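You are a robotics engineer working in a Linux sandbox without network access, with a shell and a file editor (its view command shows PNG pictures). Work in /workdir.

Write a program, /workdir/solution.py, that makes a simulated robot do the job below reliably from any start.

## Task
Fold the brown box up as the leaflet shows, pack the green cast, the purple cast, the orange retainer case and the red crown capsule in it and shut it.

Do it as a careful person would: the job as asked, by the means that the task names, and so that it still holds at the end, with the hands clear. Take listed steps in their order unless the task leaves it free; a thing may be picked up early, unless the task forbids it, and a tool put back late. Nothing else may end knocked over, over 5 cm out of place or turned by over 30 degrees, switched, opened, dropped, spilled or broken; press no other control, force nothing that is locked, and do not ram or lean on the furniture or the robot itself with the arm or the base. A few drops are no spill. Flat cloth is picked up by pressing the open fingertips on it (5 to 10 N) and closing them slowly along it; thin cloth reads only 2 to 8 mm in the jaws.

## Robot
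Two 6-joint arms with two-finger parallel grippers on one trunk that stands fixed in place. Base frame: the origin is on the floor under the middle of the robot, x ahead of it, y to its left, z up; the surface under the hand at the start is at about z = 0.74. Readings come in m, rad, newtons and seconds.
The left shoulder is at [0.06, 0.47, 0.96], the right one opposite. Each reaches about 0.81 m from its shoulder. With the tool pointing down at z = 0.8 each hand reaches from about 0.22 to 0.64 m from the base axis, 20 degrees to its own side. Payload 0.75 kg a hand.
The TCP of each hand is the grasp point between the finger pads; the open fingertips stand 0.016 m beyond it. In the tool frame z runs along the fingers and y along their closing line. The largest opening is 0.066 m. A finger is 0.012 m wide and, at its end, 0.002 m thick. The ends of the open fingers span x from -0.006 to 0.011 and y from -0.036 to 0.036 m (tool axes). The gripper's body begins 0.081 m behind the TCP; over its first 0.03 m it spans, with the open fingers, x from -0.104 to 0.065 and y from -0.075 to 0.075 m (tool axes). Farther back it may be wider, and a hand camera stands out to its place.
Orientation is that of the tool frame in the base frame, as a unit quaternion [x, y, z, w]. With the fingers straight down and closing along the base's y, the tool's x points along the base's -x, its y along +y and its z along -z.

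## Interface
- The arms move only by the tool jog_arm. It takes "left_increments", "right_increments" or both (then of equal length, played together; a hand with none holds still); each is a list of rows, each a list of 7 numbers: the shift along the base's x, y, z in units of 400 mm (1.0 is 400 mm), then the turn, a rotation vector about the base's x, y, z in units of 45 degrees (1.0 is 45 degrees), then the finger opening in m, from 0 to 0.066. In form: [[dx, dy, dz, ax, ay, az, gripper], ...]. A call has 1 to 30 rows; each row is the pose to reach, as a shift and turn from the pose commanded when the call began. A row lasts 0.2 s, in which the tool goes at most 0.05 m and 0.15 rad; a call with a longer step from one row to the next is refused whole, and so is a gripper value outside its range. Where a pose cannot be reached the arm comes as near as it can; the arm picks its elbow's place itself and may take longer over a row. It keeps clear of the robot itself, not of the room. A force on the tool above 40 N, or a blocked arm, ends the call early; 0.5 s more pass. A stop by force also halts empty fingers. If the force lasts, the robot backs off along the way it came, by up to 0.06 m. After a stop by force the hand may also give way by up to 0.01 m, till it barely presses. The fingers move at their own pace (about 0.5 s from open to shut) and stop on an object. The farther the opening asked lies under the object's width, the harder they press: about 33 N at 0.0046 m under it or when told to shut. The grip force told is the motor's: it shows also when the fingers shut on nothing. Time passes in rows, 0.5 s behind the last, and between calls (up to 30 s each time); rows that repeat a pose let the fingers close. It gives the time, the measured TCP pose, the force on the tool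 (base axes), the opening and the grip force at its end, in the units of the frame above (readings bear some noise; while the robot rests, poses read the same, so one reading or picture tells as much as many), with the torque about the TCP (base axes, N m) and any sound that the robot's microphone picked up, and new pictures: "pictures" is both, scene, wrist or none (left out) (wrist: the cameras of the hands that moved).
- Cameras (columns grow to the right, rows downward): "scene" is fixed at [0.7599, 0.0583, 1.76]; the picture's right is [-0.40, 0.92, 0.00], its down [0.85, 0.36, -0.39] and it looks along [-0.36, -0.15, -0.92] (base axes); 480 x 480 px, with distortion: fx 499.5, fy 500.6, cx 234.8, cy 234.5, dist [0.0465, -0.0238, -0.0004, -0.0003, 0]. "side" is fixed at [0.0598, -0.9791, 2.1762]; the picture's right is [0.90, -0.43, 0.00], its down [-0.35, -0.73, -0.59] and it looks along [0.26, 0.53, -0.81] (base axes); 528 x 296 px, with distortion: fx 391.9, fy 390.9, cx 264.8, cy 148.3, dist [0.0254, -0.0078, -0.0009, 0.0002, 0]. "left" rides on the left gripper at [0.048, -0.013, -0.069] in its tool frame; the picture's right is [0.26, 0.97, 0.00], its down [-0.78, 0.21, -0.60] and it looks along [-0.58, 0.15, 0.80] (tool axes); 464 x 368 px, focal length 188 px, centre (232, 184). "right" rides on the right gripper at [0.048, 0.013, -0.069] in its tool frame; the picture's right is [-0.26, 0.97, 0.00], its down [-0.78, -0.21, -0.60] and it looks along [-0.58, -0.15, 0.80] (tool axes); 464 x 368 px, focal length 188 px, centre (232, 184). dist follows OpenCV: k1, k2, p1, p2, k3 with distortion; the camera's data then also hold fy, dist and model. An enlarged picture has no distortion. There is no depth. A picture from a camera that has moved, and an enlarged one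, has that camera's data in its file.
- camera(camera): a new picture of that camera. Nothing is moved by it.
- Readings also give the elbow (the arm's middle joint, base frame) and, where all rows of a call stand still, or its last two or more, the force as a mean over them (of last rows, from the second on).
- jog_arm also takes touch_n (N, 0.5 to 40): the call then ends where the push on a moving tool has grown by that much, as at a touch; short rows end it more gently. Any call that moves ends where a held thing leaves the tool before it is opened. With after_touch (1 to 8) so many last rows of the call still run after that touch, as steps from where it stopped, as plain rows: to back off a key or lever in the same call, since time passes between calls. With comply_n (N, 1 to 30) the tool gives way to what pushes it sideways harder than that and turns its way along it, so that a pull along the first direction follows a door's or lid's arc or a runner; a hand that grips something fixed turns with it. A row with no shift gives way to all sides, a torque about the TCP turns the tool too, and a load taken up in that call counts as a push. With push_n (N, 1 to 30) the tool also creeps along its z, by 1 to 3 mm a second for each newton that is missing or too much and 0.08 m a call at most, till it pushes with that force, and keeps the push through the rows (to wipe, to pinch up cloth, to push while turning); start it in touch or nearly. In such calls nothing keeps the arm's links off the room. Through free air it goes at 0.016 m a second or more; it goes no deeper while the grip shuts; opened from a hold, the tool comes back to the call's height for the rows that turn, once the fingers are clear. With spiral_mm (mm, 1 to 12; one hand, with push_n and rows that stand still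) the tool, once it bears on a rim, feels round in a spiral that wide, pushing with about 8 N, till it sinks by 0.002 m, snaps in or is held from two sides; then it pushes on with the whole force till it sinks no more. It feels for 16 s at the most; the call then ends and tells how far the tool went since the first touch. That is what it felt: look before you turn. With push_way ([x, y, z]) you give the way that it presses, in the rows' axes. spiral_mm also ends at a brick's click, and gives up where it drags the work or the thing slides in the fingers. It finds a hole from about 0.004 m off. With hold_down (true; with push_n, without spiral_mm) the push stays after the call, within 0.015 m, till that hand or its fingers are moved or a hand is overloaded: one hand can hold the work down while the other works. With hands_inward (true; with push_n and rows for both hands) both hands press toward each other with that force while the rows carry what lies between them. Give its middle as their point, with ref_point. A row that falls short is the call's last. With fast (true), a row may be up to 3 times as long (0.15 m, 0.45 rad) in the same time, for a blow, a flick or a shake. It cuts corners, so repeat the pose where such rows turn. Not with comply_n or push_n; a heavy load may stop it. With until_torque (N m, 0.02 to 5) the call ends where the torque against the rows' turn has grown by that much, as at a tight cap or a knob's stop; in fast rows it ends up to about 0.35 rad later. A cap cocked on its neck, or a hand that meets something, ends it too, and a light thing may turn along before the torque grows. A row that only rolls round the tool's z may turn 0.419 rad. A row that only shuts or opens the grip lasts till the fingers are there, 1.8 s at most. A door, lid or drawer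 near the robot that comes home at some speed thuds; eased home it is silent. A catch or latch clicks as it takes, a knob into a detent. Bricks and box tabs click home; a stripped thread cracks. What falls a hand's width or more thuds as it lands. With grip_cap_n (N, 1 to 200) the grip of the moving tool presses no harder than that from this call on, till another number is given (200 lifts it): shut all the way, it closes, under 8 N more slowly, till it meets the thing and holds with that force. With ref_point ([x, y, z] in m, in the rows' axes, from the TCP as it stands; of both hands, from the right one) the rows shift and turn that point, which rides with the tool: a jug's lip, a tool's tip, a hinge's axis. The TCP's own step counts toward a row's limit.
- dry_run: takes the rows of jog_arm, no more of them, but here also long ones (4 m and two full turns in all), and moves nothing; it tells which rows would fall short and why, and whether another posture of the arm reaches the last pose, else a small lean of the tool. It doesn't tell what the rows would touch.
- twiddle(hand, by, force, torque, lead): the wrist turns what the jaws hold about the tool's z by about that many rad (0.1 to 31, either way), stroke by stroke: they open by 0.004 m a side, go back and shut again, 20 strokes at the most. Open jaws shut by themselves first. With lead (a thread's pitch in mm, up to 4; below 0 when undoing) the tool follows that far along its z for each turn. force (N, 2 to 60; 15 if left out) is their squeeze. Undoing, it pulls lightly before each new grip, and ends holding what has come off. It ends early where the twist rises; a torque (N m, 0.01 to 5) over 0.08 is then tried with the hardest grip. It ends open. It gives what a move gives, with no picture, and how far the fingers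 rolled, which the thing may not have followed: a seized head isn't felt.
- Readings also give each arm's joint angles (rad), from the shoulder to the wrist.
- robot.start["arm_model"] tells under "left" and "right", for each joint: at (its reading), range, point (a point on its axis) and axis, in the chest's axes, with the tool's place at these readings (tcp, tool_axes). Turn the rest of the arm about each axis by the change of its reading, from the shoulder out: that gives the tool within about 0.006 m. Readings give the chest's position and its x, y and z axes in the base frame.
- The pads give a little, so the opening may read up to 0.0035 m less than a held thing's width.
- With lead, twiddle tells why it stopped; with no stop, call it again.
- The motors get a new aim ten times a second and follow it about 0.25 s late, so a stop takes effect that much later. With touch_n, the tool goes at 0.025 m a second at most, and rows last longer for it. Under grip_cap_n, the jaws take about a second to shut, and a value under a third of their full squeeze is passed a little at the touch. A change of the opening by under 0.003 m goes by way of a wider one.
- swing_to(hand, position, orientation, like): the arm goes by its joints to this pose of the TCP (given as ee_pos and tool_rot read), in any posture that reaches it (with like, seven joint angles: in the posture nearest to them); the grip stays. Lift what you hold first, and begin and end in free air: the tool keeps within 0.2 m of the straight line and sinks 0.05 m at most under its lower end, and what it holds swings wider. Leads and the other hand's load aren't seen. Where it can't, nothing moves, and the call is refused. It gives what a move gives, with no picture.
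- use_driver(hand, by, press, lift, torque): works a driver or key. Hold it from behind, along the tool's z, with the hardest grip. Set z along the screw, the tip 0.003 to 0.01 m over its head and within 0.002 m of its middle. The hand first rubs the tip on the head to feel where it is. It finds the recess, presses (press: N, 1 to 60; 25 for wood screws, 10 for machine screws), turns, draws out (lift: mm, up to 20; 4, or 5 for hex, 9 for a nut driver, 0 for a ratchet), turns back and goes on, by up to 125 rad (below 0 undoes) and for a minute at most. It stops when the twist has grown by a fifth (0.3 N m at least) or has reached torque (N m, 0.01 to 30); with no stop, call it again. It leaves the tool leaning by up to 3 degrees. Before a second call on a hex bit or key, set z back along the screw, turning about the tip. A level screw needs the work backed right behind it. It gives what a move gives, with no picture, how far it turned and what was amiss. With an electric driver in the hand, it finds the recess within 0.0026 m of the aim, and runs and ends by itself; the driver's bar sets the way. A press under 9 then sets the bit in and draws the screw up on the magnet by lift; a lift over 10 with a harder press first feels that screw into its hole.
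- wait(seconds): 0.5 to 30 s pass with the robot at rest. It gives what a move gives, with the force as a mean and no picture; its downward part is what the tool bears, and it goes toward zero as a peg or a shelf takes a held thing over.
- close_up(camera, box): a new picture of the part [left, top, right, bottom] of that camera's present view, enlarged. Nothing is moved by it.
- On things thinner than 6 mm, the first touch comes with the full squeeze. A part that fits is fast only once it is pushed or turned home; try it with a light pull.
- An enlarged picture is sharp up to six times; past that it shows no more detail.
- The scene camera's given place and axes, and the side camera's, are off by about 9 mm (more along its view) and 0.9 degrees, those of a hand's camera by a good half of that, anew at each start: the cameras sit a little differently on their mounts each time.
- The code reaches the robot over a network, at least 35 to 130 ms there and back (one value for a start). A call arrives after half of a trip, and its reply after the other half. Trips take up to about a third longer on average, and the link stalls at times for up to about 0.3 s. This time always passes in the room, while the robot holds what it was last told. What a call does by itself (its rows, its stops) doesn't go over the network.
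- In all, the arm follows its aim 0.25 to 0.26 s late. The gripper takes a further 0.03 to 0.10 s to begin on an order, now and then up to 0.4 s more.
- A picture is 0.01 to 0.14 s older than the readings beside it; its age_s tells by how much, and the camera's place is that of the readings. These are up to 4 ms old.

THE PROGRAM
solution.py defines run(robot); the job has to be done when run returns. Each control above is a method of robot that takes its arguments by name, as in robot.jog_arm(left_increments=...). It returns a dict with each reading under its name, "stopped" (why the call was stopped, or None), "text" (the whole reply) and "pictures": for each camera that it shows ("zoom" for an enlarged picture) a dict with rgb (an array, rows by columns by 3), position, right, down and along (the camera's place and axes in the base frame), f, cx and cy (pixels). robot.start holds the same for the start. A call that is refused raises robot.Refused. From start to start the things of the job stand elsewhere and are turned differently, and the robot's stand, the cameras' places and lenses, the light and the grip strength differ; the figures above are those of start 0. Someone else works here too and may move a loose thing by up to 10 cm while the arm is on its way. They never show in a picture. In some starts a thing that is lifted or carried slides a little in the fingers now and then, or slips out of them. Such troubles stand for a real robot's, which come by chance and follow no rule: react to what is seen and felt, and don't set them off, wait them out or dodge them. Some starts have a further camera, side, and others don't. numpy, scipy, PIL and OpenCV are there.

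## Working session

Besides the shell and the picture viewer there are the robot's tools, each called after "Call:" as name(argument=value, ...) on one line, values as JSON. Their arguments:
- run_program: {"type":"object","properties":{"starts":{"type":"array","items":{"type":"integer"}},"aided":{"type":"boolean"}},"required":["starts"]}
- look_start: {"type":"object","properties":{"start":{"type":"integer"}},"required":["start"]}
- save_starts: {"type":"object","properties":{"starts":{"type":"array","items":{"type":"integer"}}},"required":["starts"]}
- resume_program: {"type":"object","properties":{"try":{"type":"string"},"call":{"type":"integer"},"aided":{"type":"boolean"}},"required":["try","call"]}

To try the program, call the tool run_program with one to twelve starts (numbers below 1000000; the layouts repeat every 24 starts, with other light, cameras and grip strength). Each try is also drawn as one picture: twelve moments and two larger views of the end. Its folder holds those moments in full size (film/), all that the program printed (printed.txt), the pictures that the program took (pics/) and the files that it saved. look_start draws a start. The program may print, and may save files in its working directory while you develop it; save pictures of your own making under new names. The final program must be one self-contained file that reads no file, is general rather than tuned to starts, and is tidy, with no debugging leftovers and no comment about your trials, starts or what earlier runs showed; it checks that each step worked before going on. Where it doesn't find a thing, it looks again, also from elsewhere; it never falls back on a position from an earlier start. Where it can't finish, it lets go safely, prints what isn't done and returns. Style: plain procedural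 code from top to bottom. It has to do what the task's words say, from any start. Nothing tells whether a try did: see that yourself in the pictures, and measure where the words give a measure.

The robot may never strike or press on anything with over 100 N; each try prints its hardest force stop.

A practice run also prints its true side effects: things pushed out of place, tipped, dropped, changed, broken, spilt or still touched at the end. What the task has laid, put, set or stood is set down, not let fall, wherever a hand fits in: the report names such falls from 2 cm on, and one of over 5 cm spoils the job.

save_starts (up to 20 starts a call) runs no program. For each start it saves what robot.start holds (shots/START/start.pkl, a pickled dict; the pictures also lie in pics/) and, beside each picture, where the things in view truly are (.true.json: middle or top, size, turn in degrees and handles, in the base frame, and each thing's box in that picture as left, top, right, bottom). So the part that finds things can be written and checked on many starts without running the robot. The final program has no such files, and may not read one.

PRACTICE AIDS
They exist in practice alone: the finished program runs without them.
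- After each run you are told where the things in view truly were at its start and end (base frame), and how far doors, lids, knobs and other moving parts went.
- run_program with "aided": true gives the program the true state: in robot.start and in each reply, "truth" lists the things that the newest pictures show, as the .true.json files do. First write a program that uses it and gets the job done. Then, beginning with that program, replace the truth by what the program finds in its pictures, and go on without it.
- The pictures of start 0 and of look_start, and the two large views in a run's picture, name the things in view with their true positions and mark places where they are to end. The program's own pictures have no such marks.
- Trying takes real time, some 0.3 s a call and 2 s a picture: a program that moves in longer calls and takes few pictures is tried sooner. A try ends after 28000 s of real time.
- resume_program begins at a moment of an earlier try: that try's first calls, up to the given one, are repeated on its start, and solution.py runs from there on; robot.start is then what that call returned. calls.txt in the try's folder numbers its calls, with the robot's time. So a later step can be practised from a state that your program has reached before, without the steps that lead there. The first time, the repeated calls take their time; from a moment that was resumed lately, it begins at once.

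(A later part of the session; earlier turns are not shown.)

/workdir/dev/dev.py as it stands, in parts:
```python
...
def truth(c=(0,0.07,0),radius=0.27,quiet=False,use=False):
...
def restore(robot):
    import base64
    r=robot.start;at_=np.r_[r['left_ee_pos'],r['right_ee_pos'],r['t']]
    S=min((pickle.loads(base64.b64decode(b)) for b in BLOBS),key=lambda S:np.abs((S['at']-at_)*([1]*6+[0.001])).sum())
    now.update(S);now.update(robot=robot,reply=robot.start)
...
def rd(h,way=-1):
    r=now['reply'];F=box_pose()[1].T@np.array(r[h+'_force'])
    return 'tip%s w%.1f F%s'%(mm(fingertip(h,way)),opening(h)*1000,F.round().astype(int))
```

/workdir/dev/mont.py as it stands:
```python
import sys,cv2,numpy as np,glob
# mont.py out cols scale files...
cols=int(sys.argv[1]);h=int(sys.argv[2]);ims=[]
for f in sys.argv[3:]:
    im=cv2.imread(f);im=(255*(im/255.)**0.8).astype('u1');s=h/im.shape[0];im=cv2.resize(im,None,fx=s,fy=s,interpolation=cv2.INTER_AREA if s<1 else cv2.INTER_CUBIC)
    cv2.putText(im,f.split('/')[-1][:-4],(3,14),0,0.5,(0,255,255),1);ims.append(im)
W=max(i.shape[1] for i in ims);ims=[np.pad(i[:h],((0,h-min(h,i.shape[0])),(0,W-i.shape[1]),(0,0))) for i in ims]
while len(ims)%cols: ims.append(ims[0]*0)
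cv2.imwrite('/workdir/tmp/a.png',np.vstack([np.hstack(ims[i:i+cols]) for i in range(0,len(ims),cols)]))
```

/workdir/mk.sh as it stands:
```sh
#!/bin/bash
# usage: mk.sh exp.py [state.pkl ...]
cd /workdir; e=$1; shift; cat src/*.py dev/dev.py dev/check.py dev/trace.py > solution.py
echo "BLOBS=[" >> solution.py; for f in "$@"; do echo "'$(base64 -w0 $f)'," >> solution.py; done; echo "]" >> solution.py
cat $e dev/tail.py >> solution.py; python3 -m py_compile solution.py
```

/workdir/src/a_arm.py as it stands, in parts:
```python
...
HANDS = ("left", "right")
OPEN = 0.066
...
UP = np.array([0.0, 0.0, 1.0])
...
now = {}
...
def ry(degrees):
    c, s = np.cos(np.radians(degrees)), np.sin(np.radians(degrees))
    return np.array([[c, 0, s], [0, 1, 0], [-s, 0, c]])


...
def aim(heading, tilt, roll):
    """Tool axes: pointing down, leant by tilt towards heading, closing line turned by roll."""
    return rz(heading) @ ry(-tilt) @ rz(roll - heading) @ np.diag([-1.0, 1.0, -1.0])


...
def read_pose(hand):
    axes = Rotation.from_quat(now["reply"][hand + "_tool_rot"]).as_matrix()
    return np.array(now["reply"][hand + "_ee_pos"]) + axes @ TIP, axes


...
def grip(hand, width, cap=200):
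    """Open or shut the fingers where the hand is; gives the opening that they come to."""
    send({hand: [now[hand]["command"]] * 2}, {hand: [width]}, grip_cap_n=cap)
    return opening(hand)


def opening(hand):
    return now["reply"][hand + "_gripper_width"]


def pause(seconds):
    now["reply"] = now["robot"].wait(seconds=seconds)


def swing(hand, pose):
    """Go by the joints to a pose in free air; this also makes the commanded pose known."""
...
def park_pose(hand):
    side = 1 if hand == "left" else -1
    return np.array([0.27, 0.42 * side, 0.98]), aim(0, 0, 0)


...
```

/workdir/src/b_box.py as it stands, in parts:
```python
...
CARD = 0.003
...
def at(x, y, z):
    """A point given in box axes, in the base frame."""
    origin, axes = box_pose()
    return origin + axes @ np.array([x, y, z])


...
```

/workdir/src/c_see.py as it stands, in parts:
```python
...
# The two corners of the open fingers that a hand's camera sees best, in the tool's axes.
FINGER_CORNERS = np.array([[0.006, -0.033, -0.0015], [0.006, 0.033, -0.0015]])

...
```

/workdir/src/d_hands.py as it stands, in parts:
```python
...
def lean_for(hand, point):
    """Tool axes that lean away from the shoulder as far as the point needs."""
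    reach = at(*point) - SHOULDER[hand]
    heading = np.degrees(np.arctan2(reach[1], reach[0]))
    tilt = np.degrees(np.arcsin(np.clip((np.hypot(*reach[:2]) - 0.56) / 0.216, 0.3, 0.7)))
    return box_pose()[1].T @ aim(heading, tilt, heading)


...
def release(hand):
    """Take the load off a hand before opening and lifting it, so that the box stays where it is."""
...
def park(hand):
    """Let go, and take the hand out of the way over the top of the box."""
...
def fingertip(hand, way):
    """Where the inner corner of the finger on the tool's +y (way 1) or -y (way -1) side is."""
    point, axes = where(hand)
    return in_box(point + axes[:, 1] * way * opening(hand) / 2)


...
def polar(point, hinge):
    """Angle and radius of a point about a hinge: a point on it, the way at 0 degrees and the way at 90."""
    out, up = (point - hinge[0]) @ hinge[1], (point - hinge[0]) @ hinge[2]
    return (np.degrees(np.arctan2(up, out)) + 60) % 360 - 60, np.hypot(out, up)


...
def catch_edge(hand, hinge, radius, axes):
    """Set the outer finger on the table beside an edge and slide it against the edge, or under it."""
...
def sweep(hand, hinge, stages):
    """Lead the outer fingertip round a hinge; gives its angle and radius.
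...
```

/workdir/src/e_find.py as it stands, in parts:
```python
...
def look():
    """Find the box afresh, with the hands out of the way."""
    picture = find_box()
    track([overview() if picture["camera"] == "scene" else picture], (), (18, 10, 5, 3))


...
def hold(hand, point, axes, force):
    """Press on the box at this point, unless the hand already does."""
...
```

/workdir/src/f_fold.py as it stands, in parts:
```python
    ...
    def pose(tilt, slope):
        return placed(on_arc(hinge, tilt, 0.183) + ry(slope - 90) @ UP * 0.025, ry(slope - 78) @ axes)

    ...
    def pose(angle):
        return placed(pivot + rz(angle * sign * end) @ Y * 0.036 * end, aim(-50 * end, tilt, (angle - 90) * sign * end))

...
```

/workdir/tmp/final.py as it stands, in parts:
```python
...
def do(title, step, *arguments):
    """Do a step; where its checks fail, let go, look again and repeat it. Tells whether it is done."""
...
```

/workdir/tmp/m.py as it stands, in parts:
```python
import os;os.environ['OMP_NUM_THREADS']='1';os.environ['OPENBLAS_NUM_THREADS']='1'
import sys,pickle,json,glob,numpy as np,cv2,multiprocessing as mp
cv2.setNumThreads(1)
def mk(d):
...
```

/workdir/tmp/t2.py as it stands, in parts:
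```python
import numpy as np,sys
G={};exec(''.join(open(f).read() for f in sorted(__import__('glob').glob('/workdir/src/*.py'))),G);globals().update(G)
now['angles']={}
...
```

```bash
cd /workdir && cat dev/rebuild.py; cat dev/dev.py; cat dev/trace.py; cat dev/tail.py; cat tmp/e4.py; P=runs/065_start139/pics; python3 dev/mont.py 6 200 $P/007_zoom.png $P/008_zoom.png $P/012_zoom.png $P/013_zoom.png $P/016_zoom.png $P/017_zoom.png $P/030_zoom.png $P/031_zoom.png $P/034_zoom.png $P/035_zoom.png $P/039_zoom.png $P/040_zoom.png $P/006_right.png $P/011_right.png $P/015_right.png $P/029_left.png $P/033_left.png $P/038_left.png
```

```text
# python3 dev/rebuild.py RUNDIR START CALL -> state pkl of an untraced try, from its pictures
import sys,pickle,json,glob,numpy as np,cv2
from scipy.spatial.transform import Rotation
run,start,call=sys.argv[1],sys.argv[2],int(sys.argv[3])
G={};exec(open(run+'/solution.py').read(),G);now=G['now']
files=sorted(f for f in glob.glob(run+'/pics/*.png') if '/000_' not in f)
def load(f):
    d=json.load(open(f[:-3]+'json'));d['rgb']=cv2.imread(f)[...,::-1].copy();return d
class Rb:
    start=pickle.load(open(f'/workdir/shots/{start}/start.pkl','rb'));Refused=KeyboardInterrupt
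    def camera(camera):
        f=files.pop(0);assert camera in f,(camera,f);return {'pictures':{camera:load(f)}}
    def close_up(camera,box):
        f=files.pop(0);assert 'zoom' in f,f;return {'pictures':{'zoom':load(f)}}
G['begin'](Rb);now['reply']=dict(Rb.start)
def put(h,pose,**k):
    now['reply'][h+'_tool_rot']=Rotation.from_matrix(pose[1]).as_quat();now['reply'][h+'_ee_pos']=pose[0]-pose[1]@G['TIP'];now[h]['sure']=True
def f(paths,*a,**o):
    for h,p in paths.items(): put(h,p[-1])
    return True
G['follow']=f;G['swing']=put
G['survey']()
print('box',now['box'],'edge',now['edge'],{h:np.degrees(now[h]['offset']).round(1) for h in ('left','right')})
now['box']=np.array([0.385,-0.028,np.radians(-3)])
now['angles'].update({'far side':89,'near side':89,'front wall':90,'wall top':85,'inner wall':95,'far front ear':90,'near front ear':90,
  'far back ear':84,'near back ear':84,'back wall':41,'lid':-2,'flap':56,'far wing':87,'near wing':87})
S={k:({a:b for a,b in v.items() if a!='picture'} if isinstance(v,dict) else v) for k,v in now.items() if k not in('robot','reply')}
S['scene']['picture']={k:(v[...,:0] if k=='rgb' else v) for k,v in now['scene']['picture'].items() if k!='smooth'}
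t=[float(l.split()[1]) for l in open(run+'/calls.txt') if l.split()[0]==str(call)][0]
S['at']=np.r_[np.zeros(6),t]
for h in ('left','right'): S[h]['sure']=False
pickle.dump(S,open(f'{run}/state_{call}.pkl','wb'));print('t',t)


import pickle, time
np.set_printoptions(suppress=True,precision=4,linewidth=170,legacy='1.25')
_send=send
def send(orders,grips,**o):
    ok=_send(orders,grips,**o);r=now['reply']
    for l in r['text'].split('\n'):
        if not l.startswith(('t:','left_','right_','stops so far','chest','left joints','right joints')): print('   >>',l[:250])
    return ok
def inbox(p):
    o,a=box_pose();return a.T@(p-o)
def mm(v): return (np.array(v)*1000).round(1)
def finger(h,side=0):
    p,R=where(h);return p+R[:,1]*side*now['reply'][h+'_gripper_width']/2
NAMES={'left':'near','right':'far'}
def short(n):
    w=[NAMES.get(x,x) for x in n.split()[2:]]
    return ' '.join(w).replace('lid wing','wing').replace('lid flap','flap')
HIDE=[]
def truth(c=(0,0.07,0),radius=0.27,quiet=False,use=False):
    plain=now['scene']['picture'];px,d=project(plain,camera_pose(plain),at(*c));half=int(min(radius*plain['f']/d[0],240))
    u,v=np.clip(px[0],half,480-half)
    r=now['robot'].close_up(camera='scene',box=[int(u-half),int(v-half),int(u+half),int(v+half)])
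    T={t['name']:t for t in r.get('truth',[])};b=T.get('brown box')
    A={short(n):t['now'] for n,t in T.items() if 'now' in t}
    if use: now['angles'].update(A)
    if not quiet: print('      T',b and (b['centre'],b['yaw'],b['tilt']),' '.join('%s=%.0f'%(''.join(w[0] for w in n.split()) if ' ' in n else n,a) for n,a in A.items() if abs(a)>1.5 and not any(k in n for k in HIDE)))
    return A
def show(pic,name):
    im=pic['rgb'][...,::-1].copy();im=cv2.resize(im,None,fx=2,fy=2,interpolation=cv2.INTER_CUBIC);pose=camera_pose(pic);P=panel_poses();pts=edge_points(P)
    vis=cast_rays(P,pose[0],pts)[0]>0.999;px,d=project(pic,pose,pts[vis])
    for u,v in px[d>0.02]:
        if abs(u)<2000 and abs(v)<2000: cv2.circle(im,(int(2*u+1),int(2*v+1)),1,(255,0,0),-1)
    for u,v in find_edges(pic,pose,P,3)[1]: cv2.circle(im,(int(2*u+1),int(2*v+1)),1,(0,255,0),-1)
    cv2.imwrite(name+'.png',im)
def state():
    S={k:({a:b for a,b in v.items() if a!='picture'} if isinstance(v,dict) else v) for k,v in now.items() if k not in('robot','reply')}
    S['scene']['picture']={k:(v[...,:0] if k=='rgb' else v) for k,v in now['scene']['picture'].items() if k!='smooth'}
    return S
def mark(name):
    r=now['robot'].wait(seconds=0.5);S=state();S['at']=np.r_[r['left_ee_pos'],r['right_ee_pos'],r['t']]
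    pickle.dump(S,open(f'state_{name}.pkl','wb'));print('MARK',name,'t',r['t'])
def restore(robot):
    import base64
    r=robot.start;at_=np.r_[r['left_ee_pos'],r['right_ee_pos'],r['t']]
    S=min((pickle.loads(base64.b64decode(b)) for b in BLOBS),key=lambda S:np.abs((S['at']-at_)*([1]*6+[0.001])).sum())
    now.update(S);now.update(robot=robot,reply=robot.start)
def bx(R): return box_pose()[1]@R
def fp(P,R,side,w=OPEN): return (P-side*R[:,1]*w/2,R)
def rd(h,way=-1):
    r=now['reply'];F=box_pose()[1].T@np.array(r[h+'_force'])
    return 'tip%s w%.1f F%s'%(mm(fingertip(h,way)),opening(h)*1000,F.round().astype(int))

DEPTH=[0];TRUTH=[True];LAST={}
def tline(full=False):
    if not TRUTH[0]: return ''
    plain=now['scene']['picture'];px,d=project(plain,camera_pose(plain),at(0,0.02,0));half=int(min(0.33*plain['f']/d[0],240));u,v=np.clip(px[0],half,480-half)
    r=now['robot'].close_up(camera='scene',box=[int(u-half),int(v-half),int(u+half),int(v+half)])
    T={t['name']:t for t in r.get('truth',[])};b=T.get('brown box');out=[]
    if b: out.append('d(%.0f %.0f %.1f)'%(*(np.array(b['centre'][:2])-now['box'][:2])*1000,b['yaw']-np.degrees(now['box'][2]))+(' tilt%.0f'%b['tilt'] if b['tilt']>1 else ''))
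    for n,t in T.items():
        if 'now' in t:
            n=short(n);a=t['now']
            if abs(a-LAST.get(n,0))>(0.6 if full and abs(a)>3 else 2.5): out.append('%s=%.0f'%(''.join(w[0] for w in n.split()) if ' ' in n else n,a));LAST[n]=a
        elif n in THINGS:
            c=np.array(t['centre'])
            if n in LAST and np.linalg.norm(c-LAST[n])>0.003: out.append('%s@%s y%.0f t%.0f'%(n[:3],mm(in_box(c)).round().astype(int),t['yaw'],t.get('tilt',0)))
            if n not in LAST or np.linalg.norm(c-LAST[n])>0.003: LAST[n]=c
    return ' '.join(out)
def fmt(x):
    if isinstance(x,dict): return '' if 'rgb' in x else 'n=%d'%sum(x.values())
    if isinstance(x,(tuple,list,np.ndarray)): return '('+' '.join(fmt(y) for y in x)+')'
    if isinstance(x,(float,np.floating)): return '%.1f'%(x*1000) if abs(x)<0.6 else '%.2f'%x if abs(x)<4 else '%.0f'%x
    return '' if x is None else str(x)
def trace(name,tr=True,extra=None):
    f=globals()[name]
    def g(*a,**k):
        r=f(*a,**k)
        print('  ',name,*[x for x in a if isinstance(x,str)],fmt(r),extra(*a,**k) if extra else '',tline() if tr else '')
        return r
    globals()[name]=g
def hand_state(h,*a,**k): return 'w%.1f'%(opening(h)*1000)
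for n in ('sweep','catch_edge','pinch'): trace(n,n!='catch_edge',hand_state)
for n in ('bend','lead','refine','set_down','pick'): trace(n)
trace('look',True,lambda:fmt(now['box']))
trace('calibrate',False,lambda *a:str([(np.degrees(now[h]['mount'][3:]).round(1).tolist(),mm(now[h]['mount'][:3]).round().tolist()) for h in HANDS]));trace('grip',False);trace('find_angle',False);trace('find_thing',False);trace('match_box',False) if 0 else 0
trace('check_pinch',True,hand_state)
_track=track
def track(p,loose=(),*a):
    r=_track(p,loose,*a)
    if loose or sum(r.values())<120: print('   track',sum(r.values()),{n:(round(now['angles'][n]),r[n]) for n in loose})
    return r
_match=match_box
def match_box(*a):
    r=_match(*a)
    if r[0]<0.88: print('   match %.2f'%r[0])
    return r
_do=do
def do(title,step,*a):
    print('##',title);r=_do(title,step,*a);print('  =>',r,tline(True))
    if r: mark('%02d'%([s[0] for s in job()].index(title)+1))
    return r
_pause=pause
def pause(t):
    _pause(t)
    if t==12 and now['right']['grip']==0.024: print('   pressed',rd('right'),mm(in_box(where('right')[0])),tline(True))
_run=run
def run(robot):
    import sys,builtins
    log=open('log.txt','w');_p=builtins.print
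    def p(*a,**k):
        a=[np.round(x,4) if isinstance(x,(float,tuple)) and not isinstance(x,str) and all(isinstance(y,float) for y in (x if isinstance(x,tuple) else [x])) else x for x in a]
        _p(*a,file=log,**k);log.flush()
    globals()['print']=p
    try: _run(robot)
    except Trouble as e: _p('TROUBLE',e);p('TROUBLE',e)
MODE='b';BOX=[0.3898,0.033,np.radians(-2.4)]
_rs=roll_stages;N=[0]
def roll_stages():
    s=_rs();N[0]+=1
    print('   angles',{k:now['angles'].get(k) for k in ('front wall','inner wall')},[mm(x[0][1:]).round().tolist() for x in s[:3]])
    if N[0]==1 and MODE=='a':
        s=[(np.array([0,-0.168,0.052]),*s[0][1:]),(np.array([0,-0.12,0.066]),s[0][1],0.03,s[0][3])]+s[2:]
    return s
_st=seat_tabs
def seat_tabs():
    if N[0]==1 and MODE=='b': grip('right',0.0);return False
    r=_st();print('   seat',r,tline(True));return r
def run(robot):
    restore(robot)
    now['box']=np.array(BOX)
    now['angles']={'far side':89,'near side':89,'far front ear':84,'near front ear':84,'far back ear':-22,'near back ear':-22,'front wall':40}
    for h in HANDS: now[h].update(command=read_pose(h),sure=False,press=0,grip=OPEN)
    now['left'].update(grip=0.0,press=24)
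    pause(0.5);print(rd('left'),tline(True));q=read_joints('left');now['left']['command']=forward('left',q-sag(q))
    swing('right',read_pose('right'))
    do('roll the inner wall over',roll_inner_wall)
```

View /workdir/tmp/a.png

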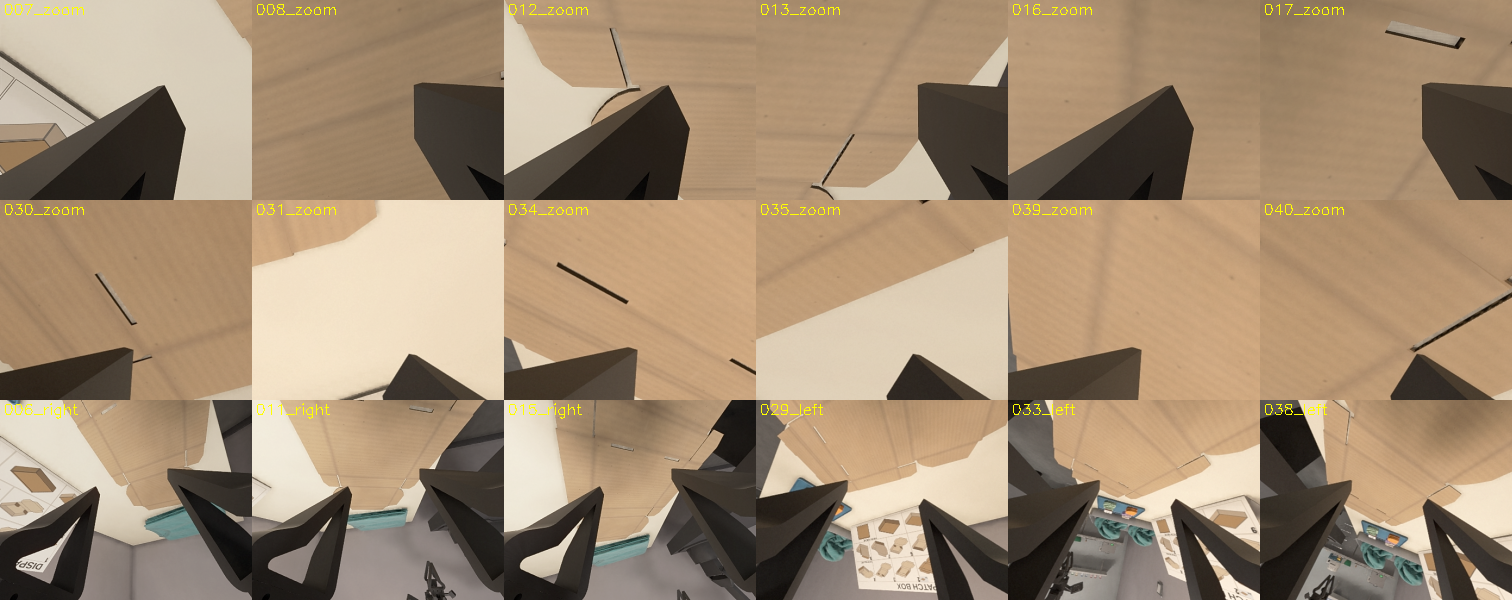

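```bash
cd /workdir && cat > dev/resurvey.py <<'E'
# python3 dev/resurvey.py RUNDIR START [src]: replay the survey offline
import sys,pickle,json,glob,os,numpy as np,cv2
from scipy.spatial.transform import Rotation
np.set_printoptions(suppress=True,precision=1,linewidth=200)
run,start=sys.argv[1],sys.argv[2]
G={};exec(''.join(open(f).read() for f in sorted(glob.glob('/workdir/src/*.py'))),G);now=G['now']
files=sorted(f for f in glob.glob(run+'/pics/*.png') if '/000_' not in f)
def load(f):
    d=json.load(open(f[:-3]+'json'));d['rgb']=cv2.imread(f)[...,::-1].copy();return d
class Rb:
    start=pickle.load(open(f'/workdir/shots/{start}/start.pkl','rb'));Refused=KeyboardInterrupt
    def camera(camera):
        f=files.pop(0);assert camera in f,(camera,f);return {'pictures':{camera:load(f)}}
    def close_up(camera,box):
        f=files.pop(0);assert 'zoom' in f,f;return {'pictures':{'zoom':load(f)}}
G['begin'](Rb);now['reply']=dict(Rb.start)
def put(h,pose,**k):
    now['reply'][h+'_tool_rot']=Rotation.from_matrix(pose[1]).as_quat();now['reply'][h+'_ee_pos']=pose[0]-pose[1]@G['TIP'];now[h]['sure']=True
def f(paths,*a,**o):
    for h,p in paths.items(): put(h,p[-1])
    return True
G['follow']=f;G['swing']=put
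_c=G['calibrate']
def cal(p,t,r):
    a=_c(p,t,r);print('agree',[int(x) for x in a])
    for h,(pic,px) in t.items():
        lens,ax=now[h]['lens'];m=now[h]['mount']
        print(h,'tips off nominal',(px-G['project'](pic,(lens,ax),G['FINGER_CORNERS'])[0]).ravel(),'residual',(px-G['project'](pic,(lens+m[:3],G['turn'](m[3:])@ax),G['FINGER_CORNERS'])[0]).ravel())
    return a
G['calibrate']=cal
for i in range(int(sys.argv[3]) if len(sys.argv)>3 else 1):
    try: G['survey']()
    except G['Trouble'] as e: print('TROUBLE',e)
    print('box',now['box']*[1000,1000,57.3],'edge',now.get('edge'))
    for h in ('left','right'): print('  ',h,'off',np.degrees(now[h]['offset']),'mount mm',now[h]['mount'][:3]*1000,'deg',np.degrees(now[h]['mount'][3:]))
E
python3 dev/resurvey.py runs/065_start139 139 2; python3 dev/resurvey.py runs/065_start136 136
```

```text
agree [310, 194, 176, 157, 162, 90, 149, 150, 72, 152, 105, 122, 95, 310]
right tips off nominal [12.7 -5.6 12.4 -5.8] residual [ 1.8 -0.5 -0.4  0.1]
left tips off nominal [  2.1  16.9 -46.3 -36.6] residual [ -0.1  -0.5 -56.1  -0.7]
TROUBLE the fingertips are not seen rightly
box [403.3  25.8 -20.5] edge None
   left off [  0.5   2.8  -2.6  -0.6   0.6 -28.2] mount mm [-4.6 16.1 -0.7] deg [ 0.1  0.9 24.1]
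   right off [ 1.   0.6 -0.9 -5.  -0.2  1.6] mount mm [-0.5 -6.7 -1.2] deg [-0.3 -0.1 -0.1]
agree [280, 152, 155, 172, 133, 138, 132, 177, 174, 155, 149, 118, 130, 280]
right tips off nominal [  1.3   5.  -13.8   8.1] residual [ 0.4  0.1 -0.2 -0. ]
left tips off nominal [4.3 3.9 0.1 3.2] residual [ 0.1  0.1 -0.3  0.3]
box [449.4  17.7   8.6] edge 0.31000000000000016
   left off [ 0.1 -0.1  0.1 -1.5 -2.1 -1.9] mount mm [ 1.9 -2.5 -1.2] deg [-0.3  0.1 -0.3]
   right off [-0.7  0.6 -1.1  0.2  1.9 -2.9] mount mm [ 7.1  4.5 -7.5] deg [-0.4 -0.5  0.2]Traceback (most recent call last):
  File "/workdir/dev/resurvey.py", line 32, in <module>
    try: G['survey']()
         ~~~~~~~~~~~^^
  File "<string>", line 974, in survey
  File "<string>", line 379, in take
  File "/workdir/dev/resurvey.py", line 13, in camera
    f=files.pop(0);assert camera in f,(camera,f);return {'pictures':{camera:load(f)}}
                          ^^^^^^^^^^^
AssertionError: ('right', 'runs/065_start139/pics/056_scene.png')
```

```bash
cd /workdir && ls runs/065_start136/film runs/065_start136/pics | tr '\n' ' ' | sed 's/[0-9]*_[a-z]*.json//g' | cut -c1-1500; cat >> dev/resurvey.py <<'E'
if len(sys.argv)>4:
    for f in sys.argv[4:]:
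        p=load(f);cam=f.split('_')[-1][:-4];p['camera']='scene' if cam=='zoom' else cam;p['smooth']=cv2.GaussianBlur(p['rgb'].astype('f4'),(0,0),0.7)
        if cam in('left','right'):
            lens,la=G['given_pose'](p);n=now[cam]['lens'];ax=la@n[1].T;p['joints']=G['inverse'](cam,(lens-ax@n[0],ax))
        xs=np.arange(0.2,0.6,0.001);ys=np.arange(-0.25,0.3,0.001)
        im=G['from_above'](p,xs,ys,0.74).astype('u1')[::-1,::-1,::-1].copy()
        for x in (0.275,0.3,0.325,0.35): r=int((0.6-x)*1000);cv2.line(im,(0,r),(30,r),(0,0,255),1);cv2.line(im,(520,r),(550,r),(0,0,255),1);cv2.line(im,(260,r),(270,r),(0,0,255),1)
        cv2.imwrite('tmp/top_'+os.path.basename(f),im)
E
P=runs/065_start136/pics; python3 dev/resurvey.py runs/065_start136 136 1 $P/104_zoom.png $P/003_scene.png $P/006_right.png $P/019_right.png | tail -3; python3 dev/mont.py 2 400 tmp/top_104_zoom.png tmp/top_003_scene.png tmp/top_006_right.png tmp/top_019_right.png
```

```text
runs/065_start136/film: 00_0s.png 01_26s.png 02_52s.png 03_80s.png 04_99s.png 05_123s.png 06_145s.png 07_180s.png 08_221s.png 09_263s.png 10_317s.png 11_387s.png  runs/065_start136/pics:  000_left.png  000_right.png  000_scene.png  000_side.png  003_scene.png  004_zoom.png  006_right.png  007_zoom.png  008_zoom.png  011_right.png  012_zoom.png  013_zoom.png  015_right.png  016_zoom.png  017_zoom.png  020_right.png  022_right.png  025_right.png  029_left.png  030_zoom.png  031_zoom.png  034_left.png  035_zoom.png  036_zoom.png  038_left.png  039_zoom.png  040_zoom.png  043_left.png  045_left.png  048_left.png  051_zoom.png  070_scene.png  071_zoom.png  089_scene.png  090_zoom.png  108_scene.png  109_zoom.png  114_zoom.png  127_scene.png  128_zoom.png  132_zoom.png  145_scene.png  146_zoom.png  150_zoom.png  162_scene.png  163_zoom.png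  167_zoom.png  179_scene.png  180_zoom.png  195_scene.png  196_zoom.png  200_zoom.png 
box [449.4  17.7   8.6] edge 0.31000000000000016
   left off [ 0.1 -0.1  0.1 -1.5 -2.1 -1.9] mount mm [ 1.9 -2.5 -1.2] deg [-0.3  0.1 -0.3]
   right off [-0.7  0.6 -1.1  0.2  1.9 -2.9] mount mm [ 7.1  4.5 -7.5] deg [-0.4 -0.5  0.2]Traceback (most recent call last):
  File "/workdir/dev/resurvey.py", line 38, in <module>
    p=load(f);cam=f.split('_')[-1][:-4];p['camera']='scene' if cam=='zoom' else cam;p['smooth']=cv2.GaussianBlur(p['rgb'].astype('f4'),(0,0),0.7)
  File "/workdir/dev/resurvey.py", line 9, in load
    d=json.load(open(f[:-3]+'json'));d['rgb']=cv2.imread(f)[...,::-1].copy();return d
                ~~~~^^^^^^^^^^^^^^^
FileNotFoundError: [Errno 2] No such file or directory: 'runs/065_start136/pics/104_zoom.json'
[ WARN:0@0.008] global loadsave.cpp:275 findDecoder imread_('tmp/top_104_zoom.png'): can't open/read file: check file path/integrity
Traceback (most recent call last):
  File "/workdir/dev/mont.py", line 5, in <module>
    im=cv2.imread(f);im=(255*(im/255.)**0.8).astype('u1');s=h/im.shape[0];im=cv2.resize(im,None,fx=s,fy=s,interpolation=cv2.INTER_AREA if s<1 else cv2.INTER_CUBIC)
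                              ~~^~~~~
TypeError: unsupported operand type(s) for /: 'NoneType' and 'float'
```

View /workdir/tmp/a.png

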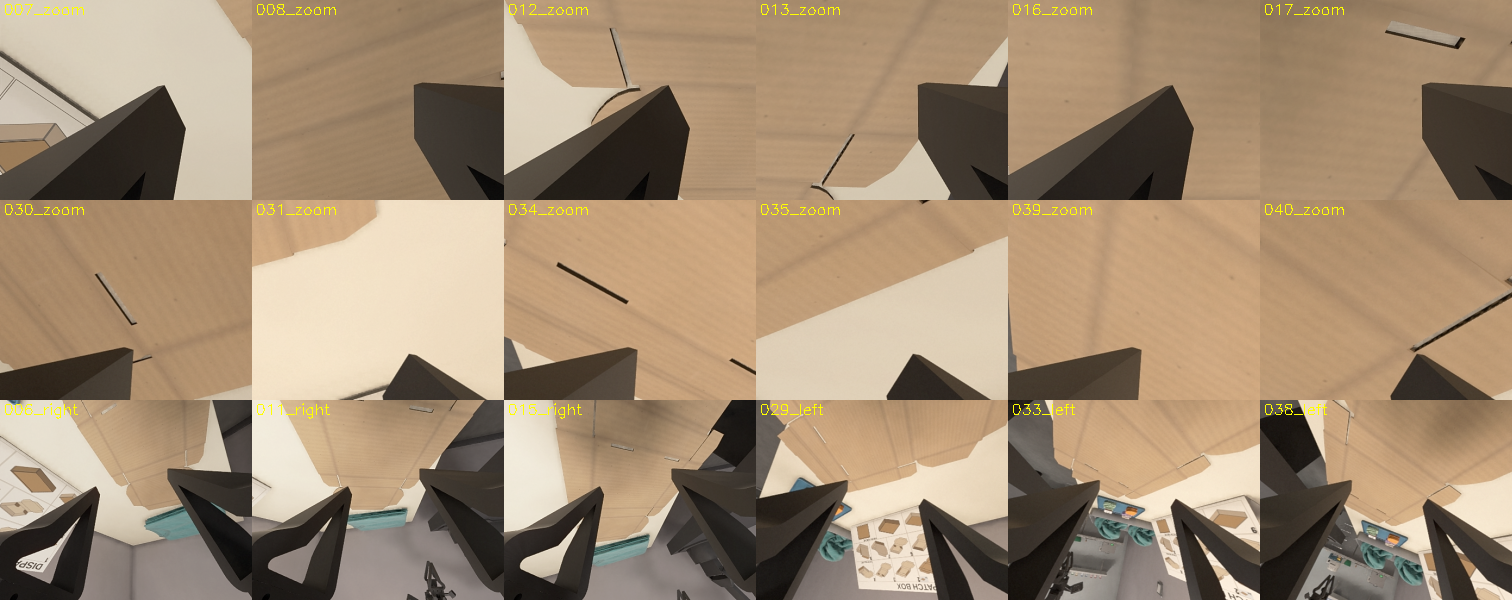

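```bash
cd /workdir; P=runs/065_start136/pics; python3 dev/resurvey.py runs/065_start136 136 1 $P/109_zoom.png $P/003_scene.png $P/006_right.png $P/020_right.png | tail -3; python3 dev/mont.py 2 400 tmp/top_109_zoom.png tmp/top_003_scene.png tmp/top_006_right.png tmp/top_020_right.png
```

```text
box [449.4  17.7   8.6] edge 0.31000000000000016
   left off [ 0.1 -0.1  0.1 -1.5 -2.1 -1.9] mount mm [ 1.9 -2.5 -1.2] deg [-0.3  0.1 -0.3]
   right off [-0.7  0.6 -1.1  0.2  1.9 -2.9] mount mm [ 7.1  4.5 -7.5] deg [-0.4 -0.5  0.2]
```

View /workdir/tmp/a.png

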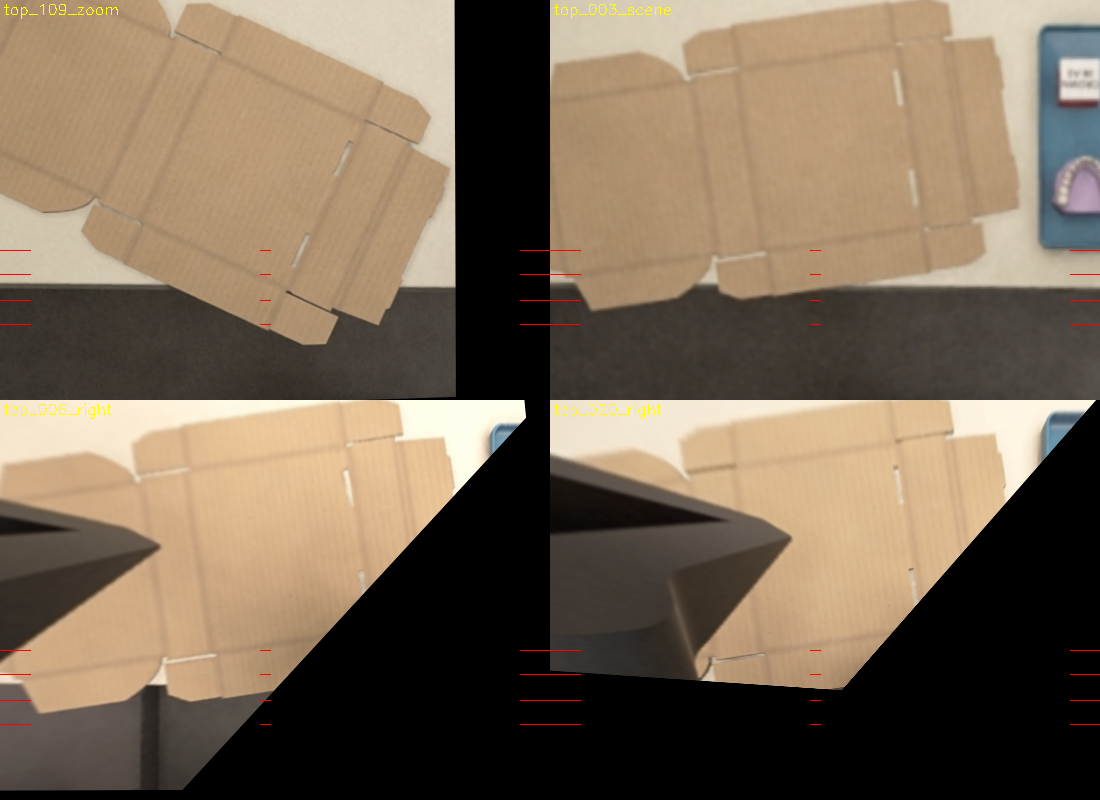

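```bash
cd /workdir
python3 - <<'E'
p='dev/rebuild.py'
t=open(p).read()
t=t.replace("S={k:(","import os\nif os.environ.get('FLAT'): now['box']=np.array([float(x) for x in os.environ['FLAT'].split(',')])*[1,1,np.pi/180];now['angles'].clear()\nS={k:(",1)
open(p,'w').write(t)
E
FLAT=0.43,0.046,-25 python3 dev/rebuild.py runs/065_start136 136 104
cat > tmp/e5.py <<'E'
_move=move
def move(h,*a,**k):
    r=_move(h,*a,**k)
    if h=='left': print('     move',r,rd(h),'x%.3f'%at(*fingertip(h,-1))[0])
    return r
def run(robot):
    restore(robot)
    for h in HANDS: now[h].update(command=read_pose(h),sure=False,press=0,grip=OPEN)
    pause(0.5)
    for h in HANDS: swing(h,park_pose(h))
    look()
    do('crease the sides',crease_sides)
E
./mk.sh tmp/e5.py runs/065_start136/state_104.pkl
```

```text
box [0.44944941 0.01765429 0.14953283] edge 0.31000000000000016 {'left': array([ 0.1, -0.1,  0.1, -1.5, -2.1, -1.9]), 'right': array([-0.7,  0.6, -1.1,  0.2,  1.9, -2.9])}
t 193.9
```

Call:
resume_program(try="065_start136", call=104, aided=true)

```text
start 136: the program ran to its end; ended at 425 s after 107 calls; force stops 0; side effects: post box right side is still touched; picture: runs/067_start136/film.png
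truly, at the start (base frame, m): brown box middle [0.446, 0.021, 0.741], turned 9.0 degrees; green cast middle [0.51, -0.312, 0.758], turned 91.0 degrees; brown box inside top [0.446, 0.023, 0.743], turned 9.0 degrees; purple cast middle [0.408, -0.229, 0.758], turned 91.0 degrees; orange retainer case middle [0.407, -0.315, 0.757], turned 91.0 degrees; red crown capsule middle [0.508, -0.223, 0.755], turned 91.0 degrees; brown box left side middle [0.333, 0.003, 0.741], turned to 0.0 degrees (shut 90.0, open 0.0); brown box left back ear middle [0.317, 0.105, 0.741], turned to 0.0 degrees (shut 90.0, open 0.0); brown box left front ear middle [0.35, -0.102, 0.741], turned to -0.0 degrees (shut 90.0, open 0.0); brown box back wall middle [0.429, 0.124, 0.741], turned to -0.0 degrees (shut 90.0, open 0.0); brown box front wall middle [0.462, -0.082, 0.741], turned to -0.0 degrees (shut 90.0, open 0.0); dispatch tray middle [0.458, -0.27, 0.746], turned 91.0 degrees; brown box wall top middle [0.466, -0.107, 0.741], turned to -0.0 degrees (shut 90.0, open 0.0); brown box left lid wing middle [0.31, 0.208, 0.741], turned to 0.0 degrees (shut 90.0, open 0.0); brown box inner wall middle [0.471, -0.132, 0.741], turned to 0.0 degrees (shut 90.0, open 0.0); teal t-shirt middle [0.486, -0.55, 0.785], its own corners (two of the hem, then the upper outer ends) [[0.53, -0.414, 0.746], [0.505, -0.55, 0.745], [0.409, -0.464, 0.747], [0.565, -0.48, 0.745]], the middle of its top edge [0.477, -0.689, 0.753], 13% lying open
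truly, at the end (base frame, m): brown box middle [0.42, 0.046, 0.742], turned -24.0 degrees; green cast middle [0.51, -0.312, 0.758], turned 91.0 degrees; brown box inside top [0.421, 0.048, 0.743], turned -24.0 degrees; purple cast middle [0.408, -0.229, 0.758], turned 91.0 degrees; orange retainer case middle [0.407, -0.315, 0.757], turned 91.0 degrees; red crown capsule middle [0.508, -0.223, 0.755], turned 91.0 degrees; brown box right side middle [0.525, 0.0, 0.741], turned to 0.0 degrees (shut 90.0, open 0.0); brown box right back ear middle [0.566, 0.095, 0.742], turned to 1.3 degrees (shut 90.0, open 0.0); brown box back wall middle [0.463, 0.142, 0.742], turned to 0.7 degrees (shut 90.0, open 0.0); brown box right front ear middle [0.481, -0.098, 0.742], turned to 0.1 degrees (shut 90.0, open 0.0); brown box left back ear middle [0.358, 0.187, 0.742], turned to 0.1 degrees (shut 90.0, open 0.0); brown box right lid wing middle [0.599, 0.192, 0.742], turned to 0.9 degrees (shut 90.0, open 0.0); brown box left side middle [0.316, 0.093, 0.742], turned to 0.7 degrees (shut 90.0, open 0.0); brown box front wall middle [0.378, -0.049, 0.742], turned to 0.2 degrees (shut 90.0, open 0.0); brown box wall top middle [0.367, -0.072, 0.742], turned to 0.5 degrees (shut 90.0, open 0.0); brown box lid middle [0.503, 0.232, 0.742], turned to -0.7 degrees (shut 90.0, open 0.0)
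truly, parts that move: brown box left side turns from 90 (shut) to 0 (open) degrees: 0 at the start, -0.1 to 0.7 on the way, 0.7 at the end; brown box left back ear turns from 90 (shut) to 0 (open) degrees: 0 at the start, -0.1 to 0.1 on the way, 0.1 at the end; brown box left front ear turns from 90 (shut) to 0 (open) degrees: -0 at the start, -0.7 to 0.1 on the way, -0.7 at the end; brown box back wall turns from 90 (shut) to 0 (open) degrees: -0 at the start, -0.1 to 0.7 on the way, 0.7 at the end; brown box front wall turns from 90 (shut) to 0 (open) degrees: -0 at the start, -0.1 to 0.4 on the way, 0.2 at the end; brown box wall top turns from 90 (shut) to 0 (open) degrees: -0 at the start, -0 to 0.7 on the way, 0.5 at the end; brown box left lid wing turns from 90 (shut) to 0 (open) degrees: 0 at the start, 0 to 0.4 on the way, 0.3 at the end; brown box inner wall turns from 90 (shut) to 0 (open) degrees: 0 at the start, 0 to 0 on the way, -0 at the end
```

```bash
cd /workdir && cat runs/067_start136/log.txt | cut -c1-200; grep -h -A22 "## crease the sides" $(ls -d runs/05[0-5]*/log.txt | tail -3) | cut -c1-160 | head -70
```

```text
   look  (424.7 43.2 -436.5) d(-4 4 1.0)
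## crease the sides
   refine   d(-4 3 0.1)
     move True tip[-146.    67.4    1.6] w66.0 F[-5  2 11] x0.320
     move True tip[-135.1   67.     1.7] w66.0 F[-23   6  11] x0.330
   catch_edge left (57.7 226.6) w66.0 
   grip left 66.0  
   sweep left (45 210.3) w25.8 d(-4 1 0.1)
Trying to crease the sides: the left hand has no hold of the card.
   look  (423.6 40.8 -436.7) d(-4 3 0.0)
   refine   d(-4 3 0.1)
     move True tip[-146.9   66.9    1.8] w66.0 F[ 0 -1 11] x0.318
     move True tip[-135.    66.5    1.4] w66.0 F[-22   6  13] x0.329
   catch_edge left (-26.3 226.5) w66.0 
   grip left 66.0  
   sweep left (45 210.8) w28.0 d(-3 1 1.1)
Trying to crease the sides: the left hand has no hold of the card.
   look  (422.9 38.2 -437.8) d(-4 4 0.1)
   refine   d(-4 3 0.2)
     move True tip[-147.6   67.5    1.6] w66.0 F[-9  4 12] x0.317
     move True tip[-134.9   66.5    1.5] w66.0 F[-23   6  11] x0.328
   catch_edge left (-2.1 226.4) w66.0 
   grip left 66.0  
   sweep left (45 212.1) w28.4 d(-3 1 0.2)
Trying to crease the sides: the left hand has no hold of the card.
   look  (422.1 35.7 -439.0) d(-4 3 0.2)
   refine   d(-3 3 0.3)
     move True tip[-145.9   67.1    1.8] w66.0 F[-11   4   8] x0.318
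     move True tip[-134.7   67.     1.7] w66.0 F[-21   5   9] x0.328
   catch_edge left (57.2 226.2) w66.0 
   grip left 66.0  
   sweep left (45 211.4) w27.8 d(-3 1 0.3)
Trying to crease the sides: the left hand has no hold of the card.
   look  (421.2 33.3 -439.2) d(-4 4 0.2)
     move True tip[  0.4 189.9   6.9] w0.0 F[-4  1  3] x0.502
   look  (424.5 45.3 -427.7) d(-4 4 0.5)
   refine   d(-4 3 0.7)
     move True tip[-145.3   66.9    1.6] w66.0 F[-10   5   9] x0.319
     move True tip[-134.7   67.3    1.5] w66.0 F[-24   7  14] x0.329
   catch_edge left (-11.1 226.2) w66.0 
   grip left 66.0  
   sweep left (46 207.0) w15.6 d(-4 1 0.7)
Trying to crease the sides: the left hand has no hold of the card.
  => False d(-4 1 0.7)
```

```bash
cd /workdir && cat > tmp/e6_body.py <<'E'
def fs():
    A=truth(c=(0.05,0,0),radius=0.25,quiet=True);return A.get('far side',-1)
def trial(cap,follow_share,tilt0=12,top=30):
    spot=(0.112,0.04,CARD)
    hold("right",spot,lean_for("right",spot),18)
    hinge=(np.array([0.0915,0.066,CARD/2]),-X,UP)
    ax=lambda a: ry(-tilt0+follow_share*a)@aim(0,0,-90)
    catch_edge("left",hinge,0.2282,ax(0))
    grip("left",0.0,cap=cap)
    a,r=polar(fingertip("left",-1),hinge);out=[]
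    w0=opening('left')
    for b in range(5,top+1,5):
        _sweep("left",hinge,[(a,r,ax(max(a,0)),6,min(2.5,a/8)),(b,r,ax(b),6,min(2.5,b/8))])
        a,r2=polar(fingertip("left",-1),hinge);f=fs()
        out.append('%.0f/%.0f r%.0f w%.0f g%.1f'%(a,f,r2*1000,opening('left')*1000,now['reply']['left_grip_force']))
        if a-f>6: break
    print('TRIAL',cap,follow_share,tilt0,' | '.join(out))
    grip('left',opening('left')+0.01 if opening('left')<0.055 else OPEN)
    park('left');release('right');f=fs();print('   residual',f)
    look()
    return f
_sweep=sweep.__closure__[[i for i,n in enumerate(sweep.__code__.co_freevars) if n=='f'][0]].cell_contents
def run(robot):
    restore(robot)
    for h in HANDS: now[h].update(command=read_pose(h),sure=False,press=0,grip=OPEN)
    pause(0.5)
    for h in HANDS: swing(h,park_pose(h))
    look()
    for t in TRIALS:
        if trial(*t)>1.0: break
E
(echo "TRIALS=[(4,0),(4,0.7),(7,0),(7,0.7),(10,0.7)]"; cat tmp/e6_body.py) > tmp/e6.py; ./mk.sh tmp/e6.py runs/065_start136/state_104.pkl
```

```text
(no output)
```

Call:
resume_program(try="065_start136", call=104, aided=true)

```text
start 136: the program ran to its end; ended at 326 s after 79 calls; force stops 0; side effects: none; picture: runs/068_start136/film.png
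truly, at the start (base frame, m): brown box middle [0.446, 0.021, 0.741], turned 9.0 degrees; green cast middle [0.51, -0.312, 0.758], turned 91.0 degrees; brown box inside top [0.446, 0.023, 0.743], turned 9.0 degrees; purple cast middle [0.408, -0.229, 0.758], turned 91.0 degrees; orange retainer case middle [0.407, -0.315, 0.757], turned 91.0 degrees; red crown capsule middle [0.508, -0.223, 0.755], turned 91.0 degrees; brown box left side middle [0.333, 0.003, 0.741], turned to 0.0 degrees (shut 90.0, open 0.0); brown box left back ear middle [0.317, 0.105, 0.741], turned to 0.0 degrees (shut 90.0, open 0.0); brown box left front ear middle [0.35, -0.102, 0.741], turned to -0.0 degrees (shut 90.0, open 0.0); brown box back wall middle [0.429, 0.124, 0.741], turned to -0.0 degrees (shut 90.0, open 0.0); brown box front wall middle [0.462, -0.082, 0.741], turned to -0.0 degrees (shut 90.0, open 0.0); dispatch tray middle [0.458, -0.27, 0.746], turned 91.0 degrees; brown box wall top middle [0.466, -0.107, 0.741], turned to -0.0 degrees (shut 90.0, open 0.0); brown box left lid wing middle [0.31, 0.208, 0.741], turned to 0.0 degrees (shut 90.0, open 0.0); brown box inner wall middle [0.471, -0.132, 0.741], turned to 0.0 degrees (shut 90.0, open 0.0); teal t-shirt middle [0.486, -0.55, 0.785], its own corners (two of the hem, then the upper outer ends) [[0.53, -0.414, 0.746], [0.505, -0.55, 0.745], [0.409, -0.464, 0.747], [0.565, -0.48, 0.745]], the middle of its top edge [0.477, -0.689, 0.753], 13% lying open
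truly, at the end (base frame, m): brown box middle [0.418, 0.039, 0.741], turned -25.0 degrees; green cast middle [0.51, -0.312, 0.758], turned 91.0 degrees; brown box inside top [0.419, 0.041, 0.743], turned -25.0 degrees; purple cast middle [0.408, -0.229, 0.758], turned 91.0 degrees; orange retainer case middle [0.407, -0.315, 0.757], turned 91.0 degrees; red crown capsule middle [0.508, -0.223, 0.755], turned 91.0 degrees; teal t-shirt middle [0.486, -0.55, 0.785], its own corners (two of the hem, then the upper outer ends) [[0.53, -0.414, 0.746], [0.505, -0.55, 0.745], [0.409, -0.464, 0.747], [0.565, -0.48, 0.745]], the middle of its top edge [0.477, -0.689, 0.753], 13% lying open; brown box left lid wing middle [0.41, 0.27, 0.742], turned to 1.4 degrees (shut 90.0, open 0.0); dispatch tray middle [0.458, -0.27, 0.746], turned 91.0 degrees; brown box left back ear middle [0.358, 0.181, 0.742], turned to 0.1 degrees (shut 90.0, open 0.0); folded teal t-shirt middle [0.552, 0.503, 0.769], turned -89.0 degrees; folded teal t-shirt middle [0.557, 0.507, 0.749], turned -91.0 degrees; brown box lid flap middle [0.543, 0.309, 0.742], turned to -0.7 degrees (shut 90.0, open 0.0); brown box lid middle [0.504, 0.224, 0.742], turned to 0.1 degrees (shut 90.0, open 0.0); brown box inner wall middle [0.353, -0.102, 0.742], turned to -0.0 degrees (shut 90.0, open 0.0); brown box left side middle [0.315, 0.087, 0.742], turned to 0.5 degrees (shut 90.0, open 0.0)
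truly, parts that move: brown box left side turns from 90 (shut) to 0 (open) degrees: 0 at the start, -0.1 to 5.4 on the way, 0.5 at the end; brown box left back ear turns from 90 (shut) to 0 (open) degrees: 0 at the start, 0 to 0.3 on the way, 0.1 at the end; brown box left front ear turns from 90 (shut) to 0 (open) degrees: -0 at the start, -0.3 to -0 on the way, -0.3 at the end; brown box back wall turns from 90 (shut) to 0 (open) degrees: -0 at the start, -0 to 5.4 on the way, 0 at the end; brown box front wall turns from 90 (shut) to 0 (open) degrees: -0 at the start, -0 to 1 on the way, 0.3 at the end; brown box wall top turns from 90 (shut) to 0 (open) degrees: -0 at the start, -0 to 0.7 on the way, 0.6 at the end; brown box left lid wing turns from 90 (shut) to 0 (open) degrees: 0 at the start, 0 to 1.4 on the way, 1.4 at the end; brown box inner wall turns from 90 (shut) to 0 (open) degrees: 0 at the start, 0 to 0 on the way, -0 at the end
```

```bash
cd /workdir && cat $(ls -d runs/*_start136 | tail -1)/log.txt | cut -c1-250
```

```text
   look  (424.7 43.2 -436.5) d(-4 4 1.0)
   refine   d(-4 3 0.1)
   catch_edge left (34.5 226.4) w66.0 
   grip left 66.0  
TRIAL 4 0 12 5/5 r226 w66 g4.7 | 13/-0 r210 w50 g0.0
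   grip left 60.4  
   residual 0.0
   look  (423.8 40.4 -439.9) d(-4 4 0.2)
   refine   d(-4 3 0.3)
   catch_edge left (33.8 226.6) w66.0 
   grip left 66.0  
TRIAL 4 0.7 12 5/5 r226 w66 g4.5 | 10/10 r226 w66 g4.2 | 15/14 r226 w66 g5.5 | 23/-0 r212 w50 g0.0
   grip left 60.2  
   residual 0.0
   look  (422.8 38.4 -441.3) d(-4 4 0.3)
   refine   d(-3 3 0.4)
   catch_edge left (34.1 226.6) w66.0 
   grip left 65.6  
TRIAL 7 0 12 5/5 r226 w64 g5.2 | 10/9 r226 w64 g5.8 | 15/14 r226 w64 g5.2 | 21/19 r226 w63 g5.2 | 31/2 r207 w26 g0.2
   grip left 35.6  
   residual 3.6
   look  (422.5 35.7 -440.3) d(-5 3 0.2)
```

```bash
cd /workdir && (echo "TRIALS=[(7,0.7,12,40)]"; cat tmp/e6_body.py) > tmp/e6.py; ./mk.sh tmp/e6.py runs/065_start136/state_104.pkl
```

```text
(no output)
```

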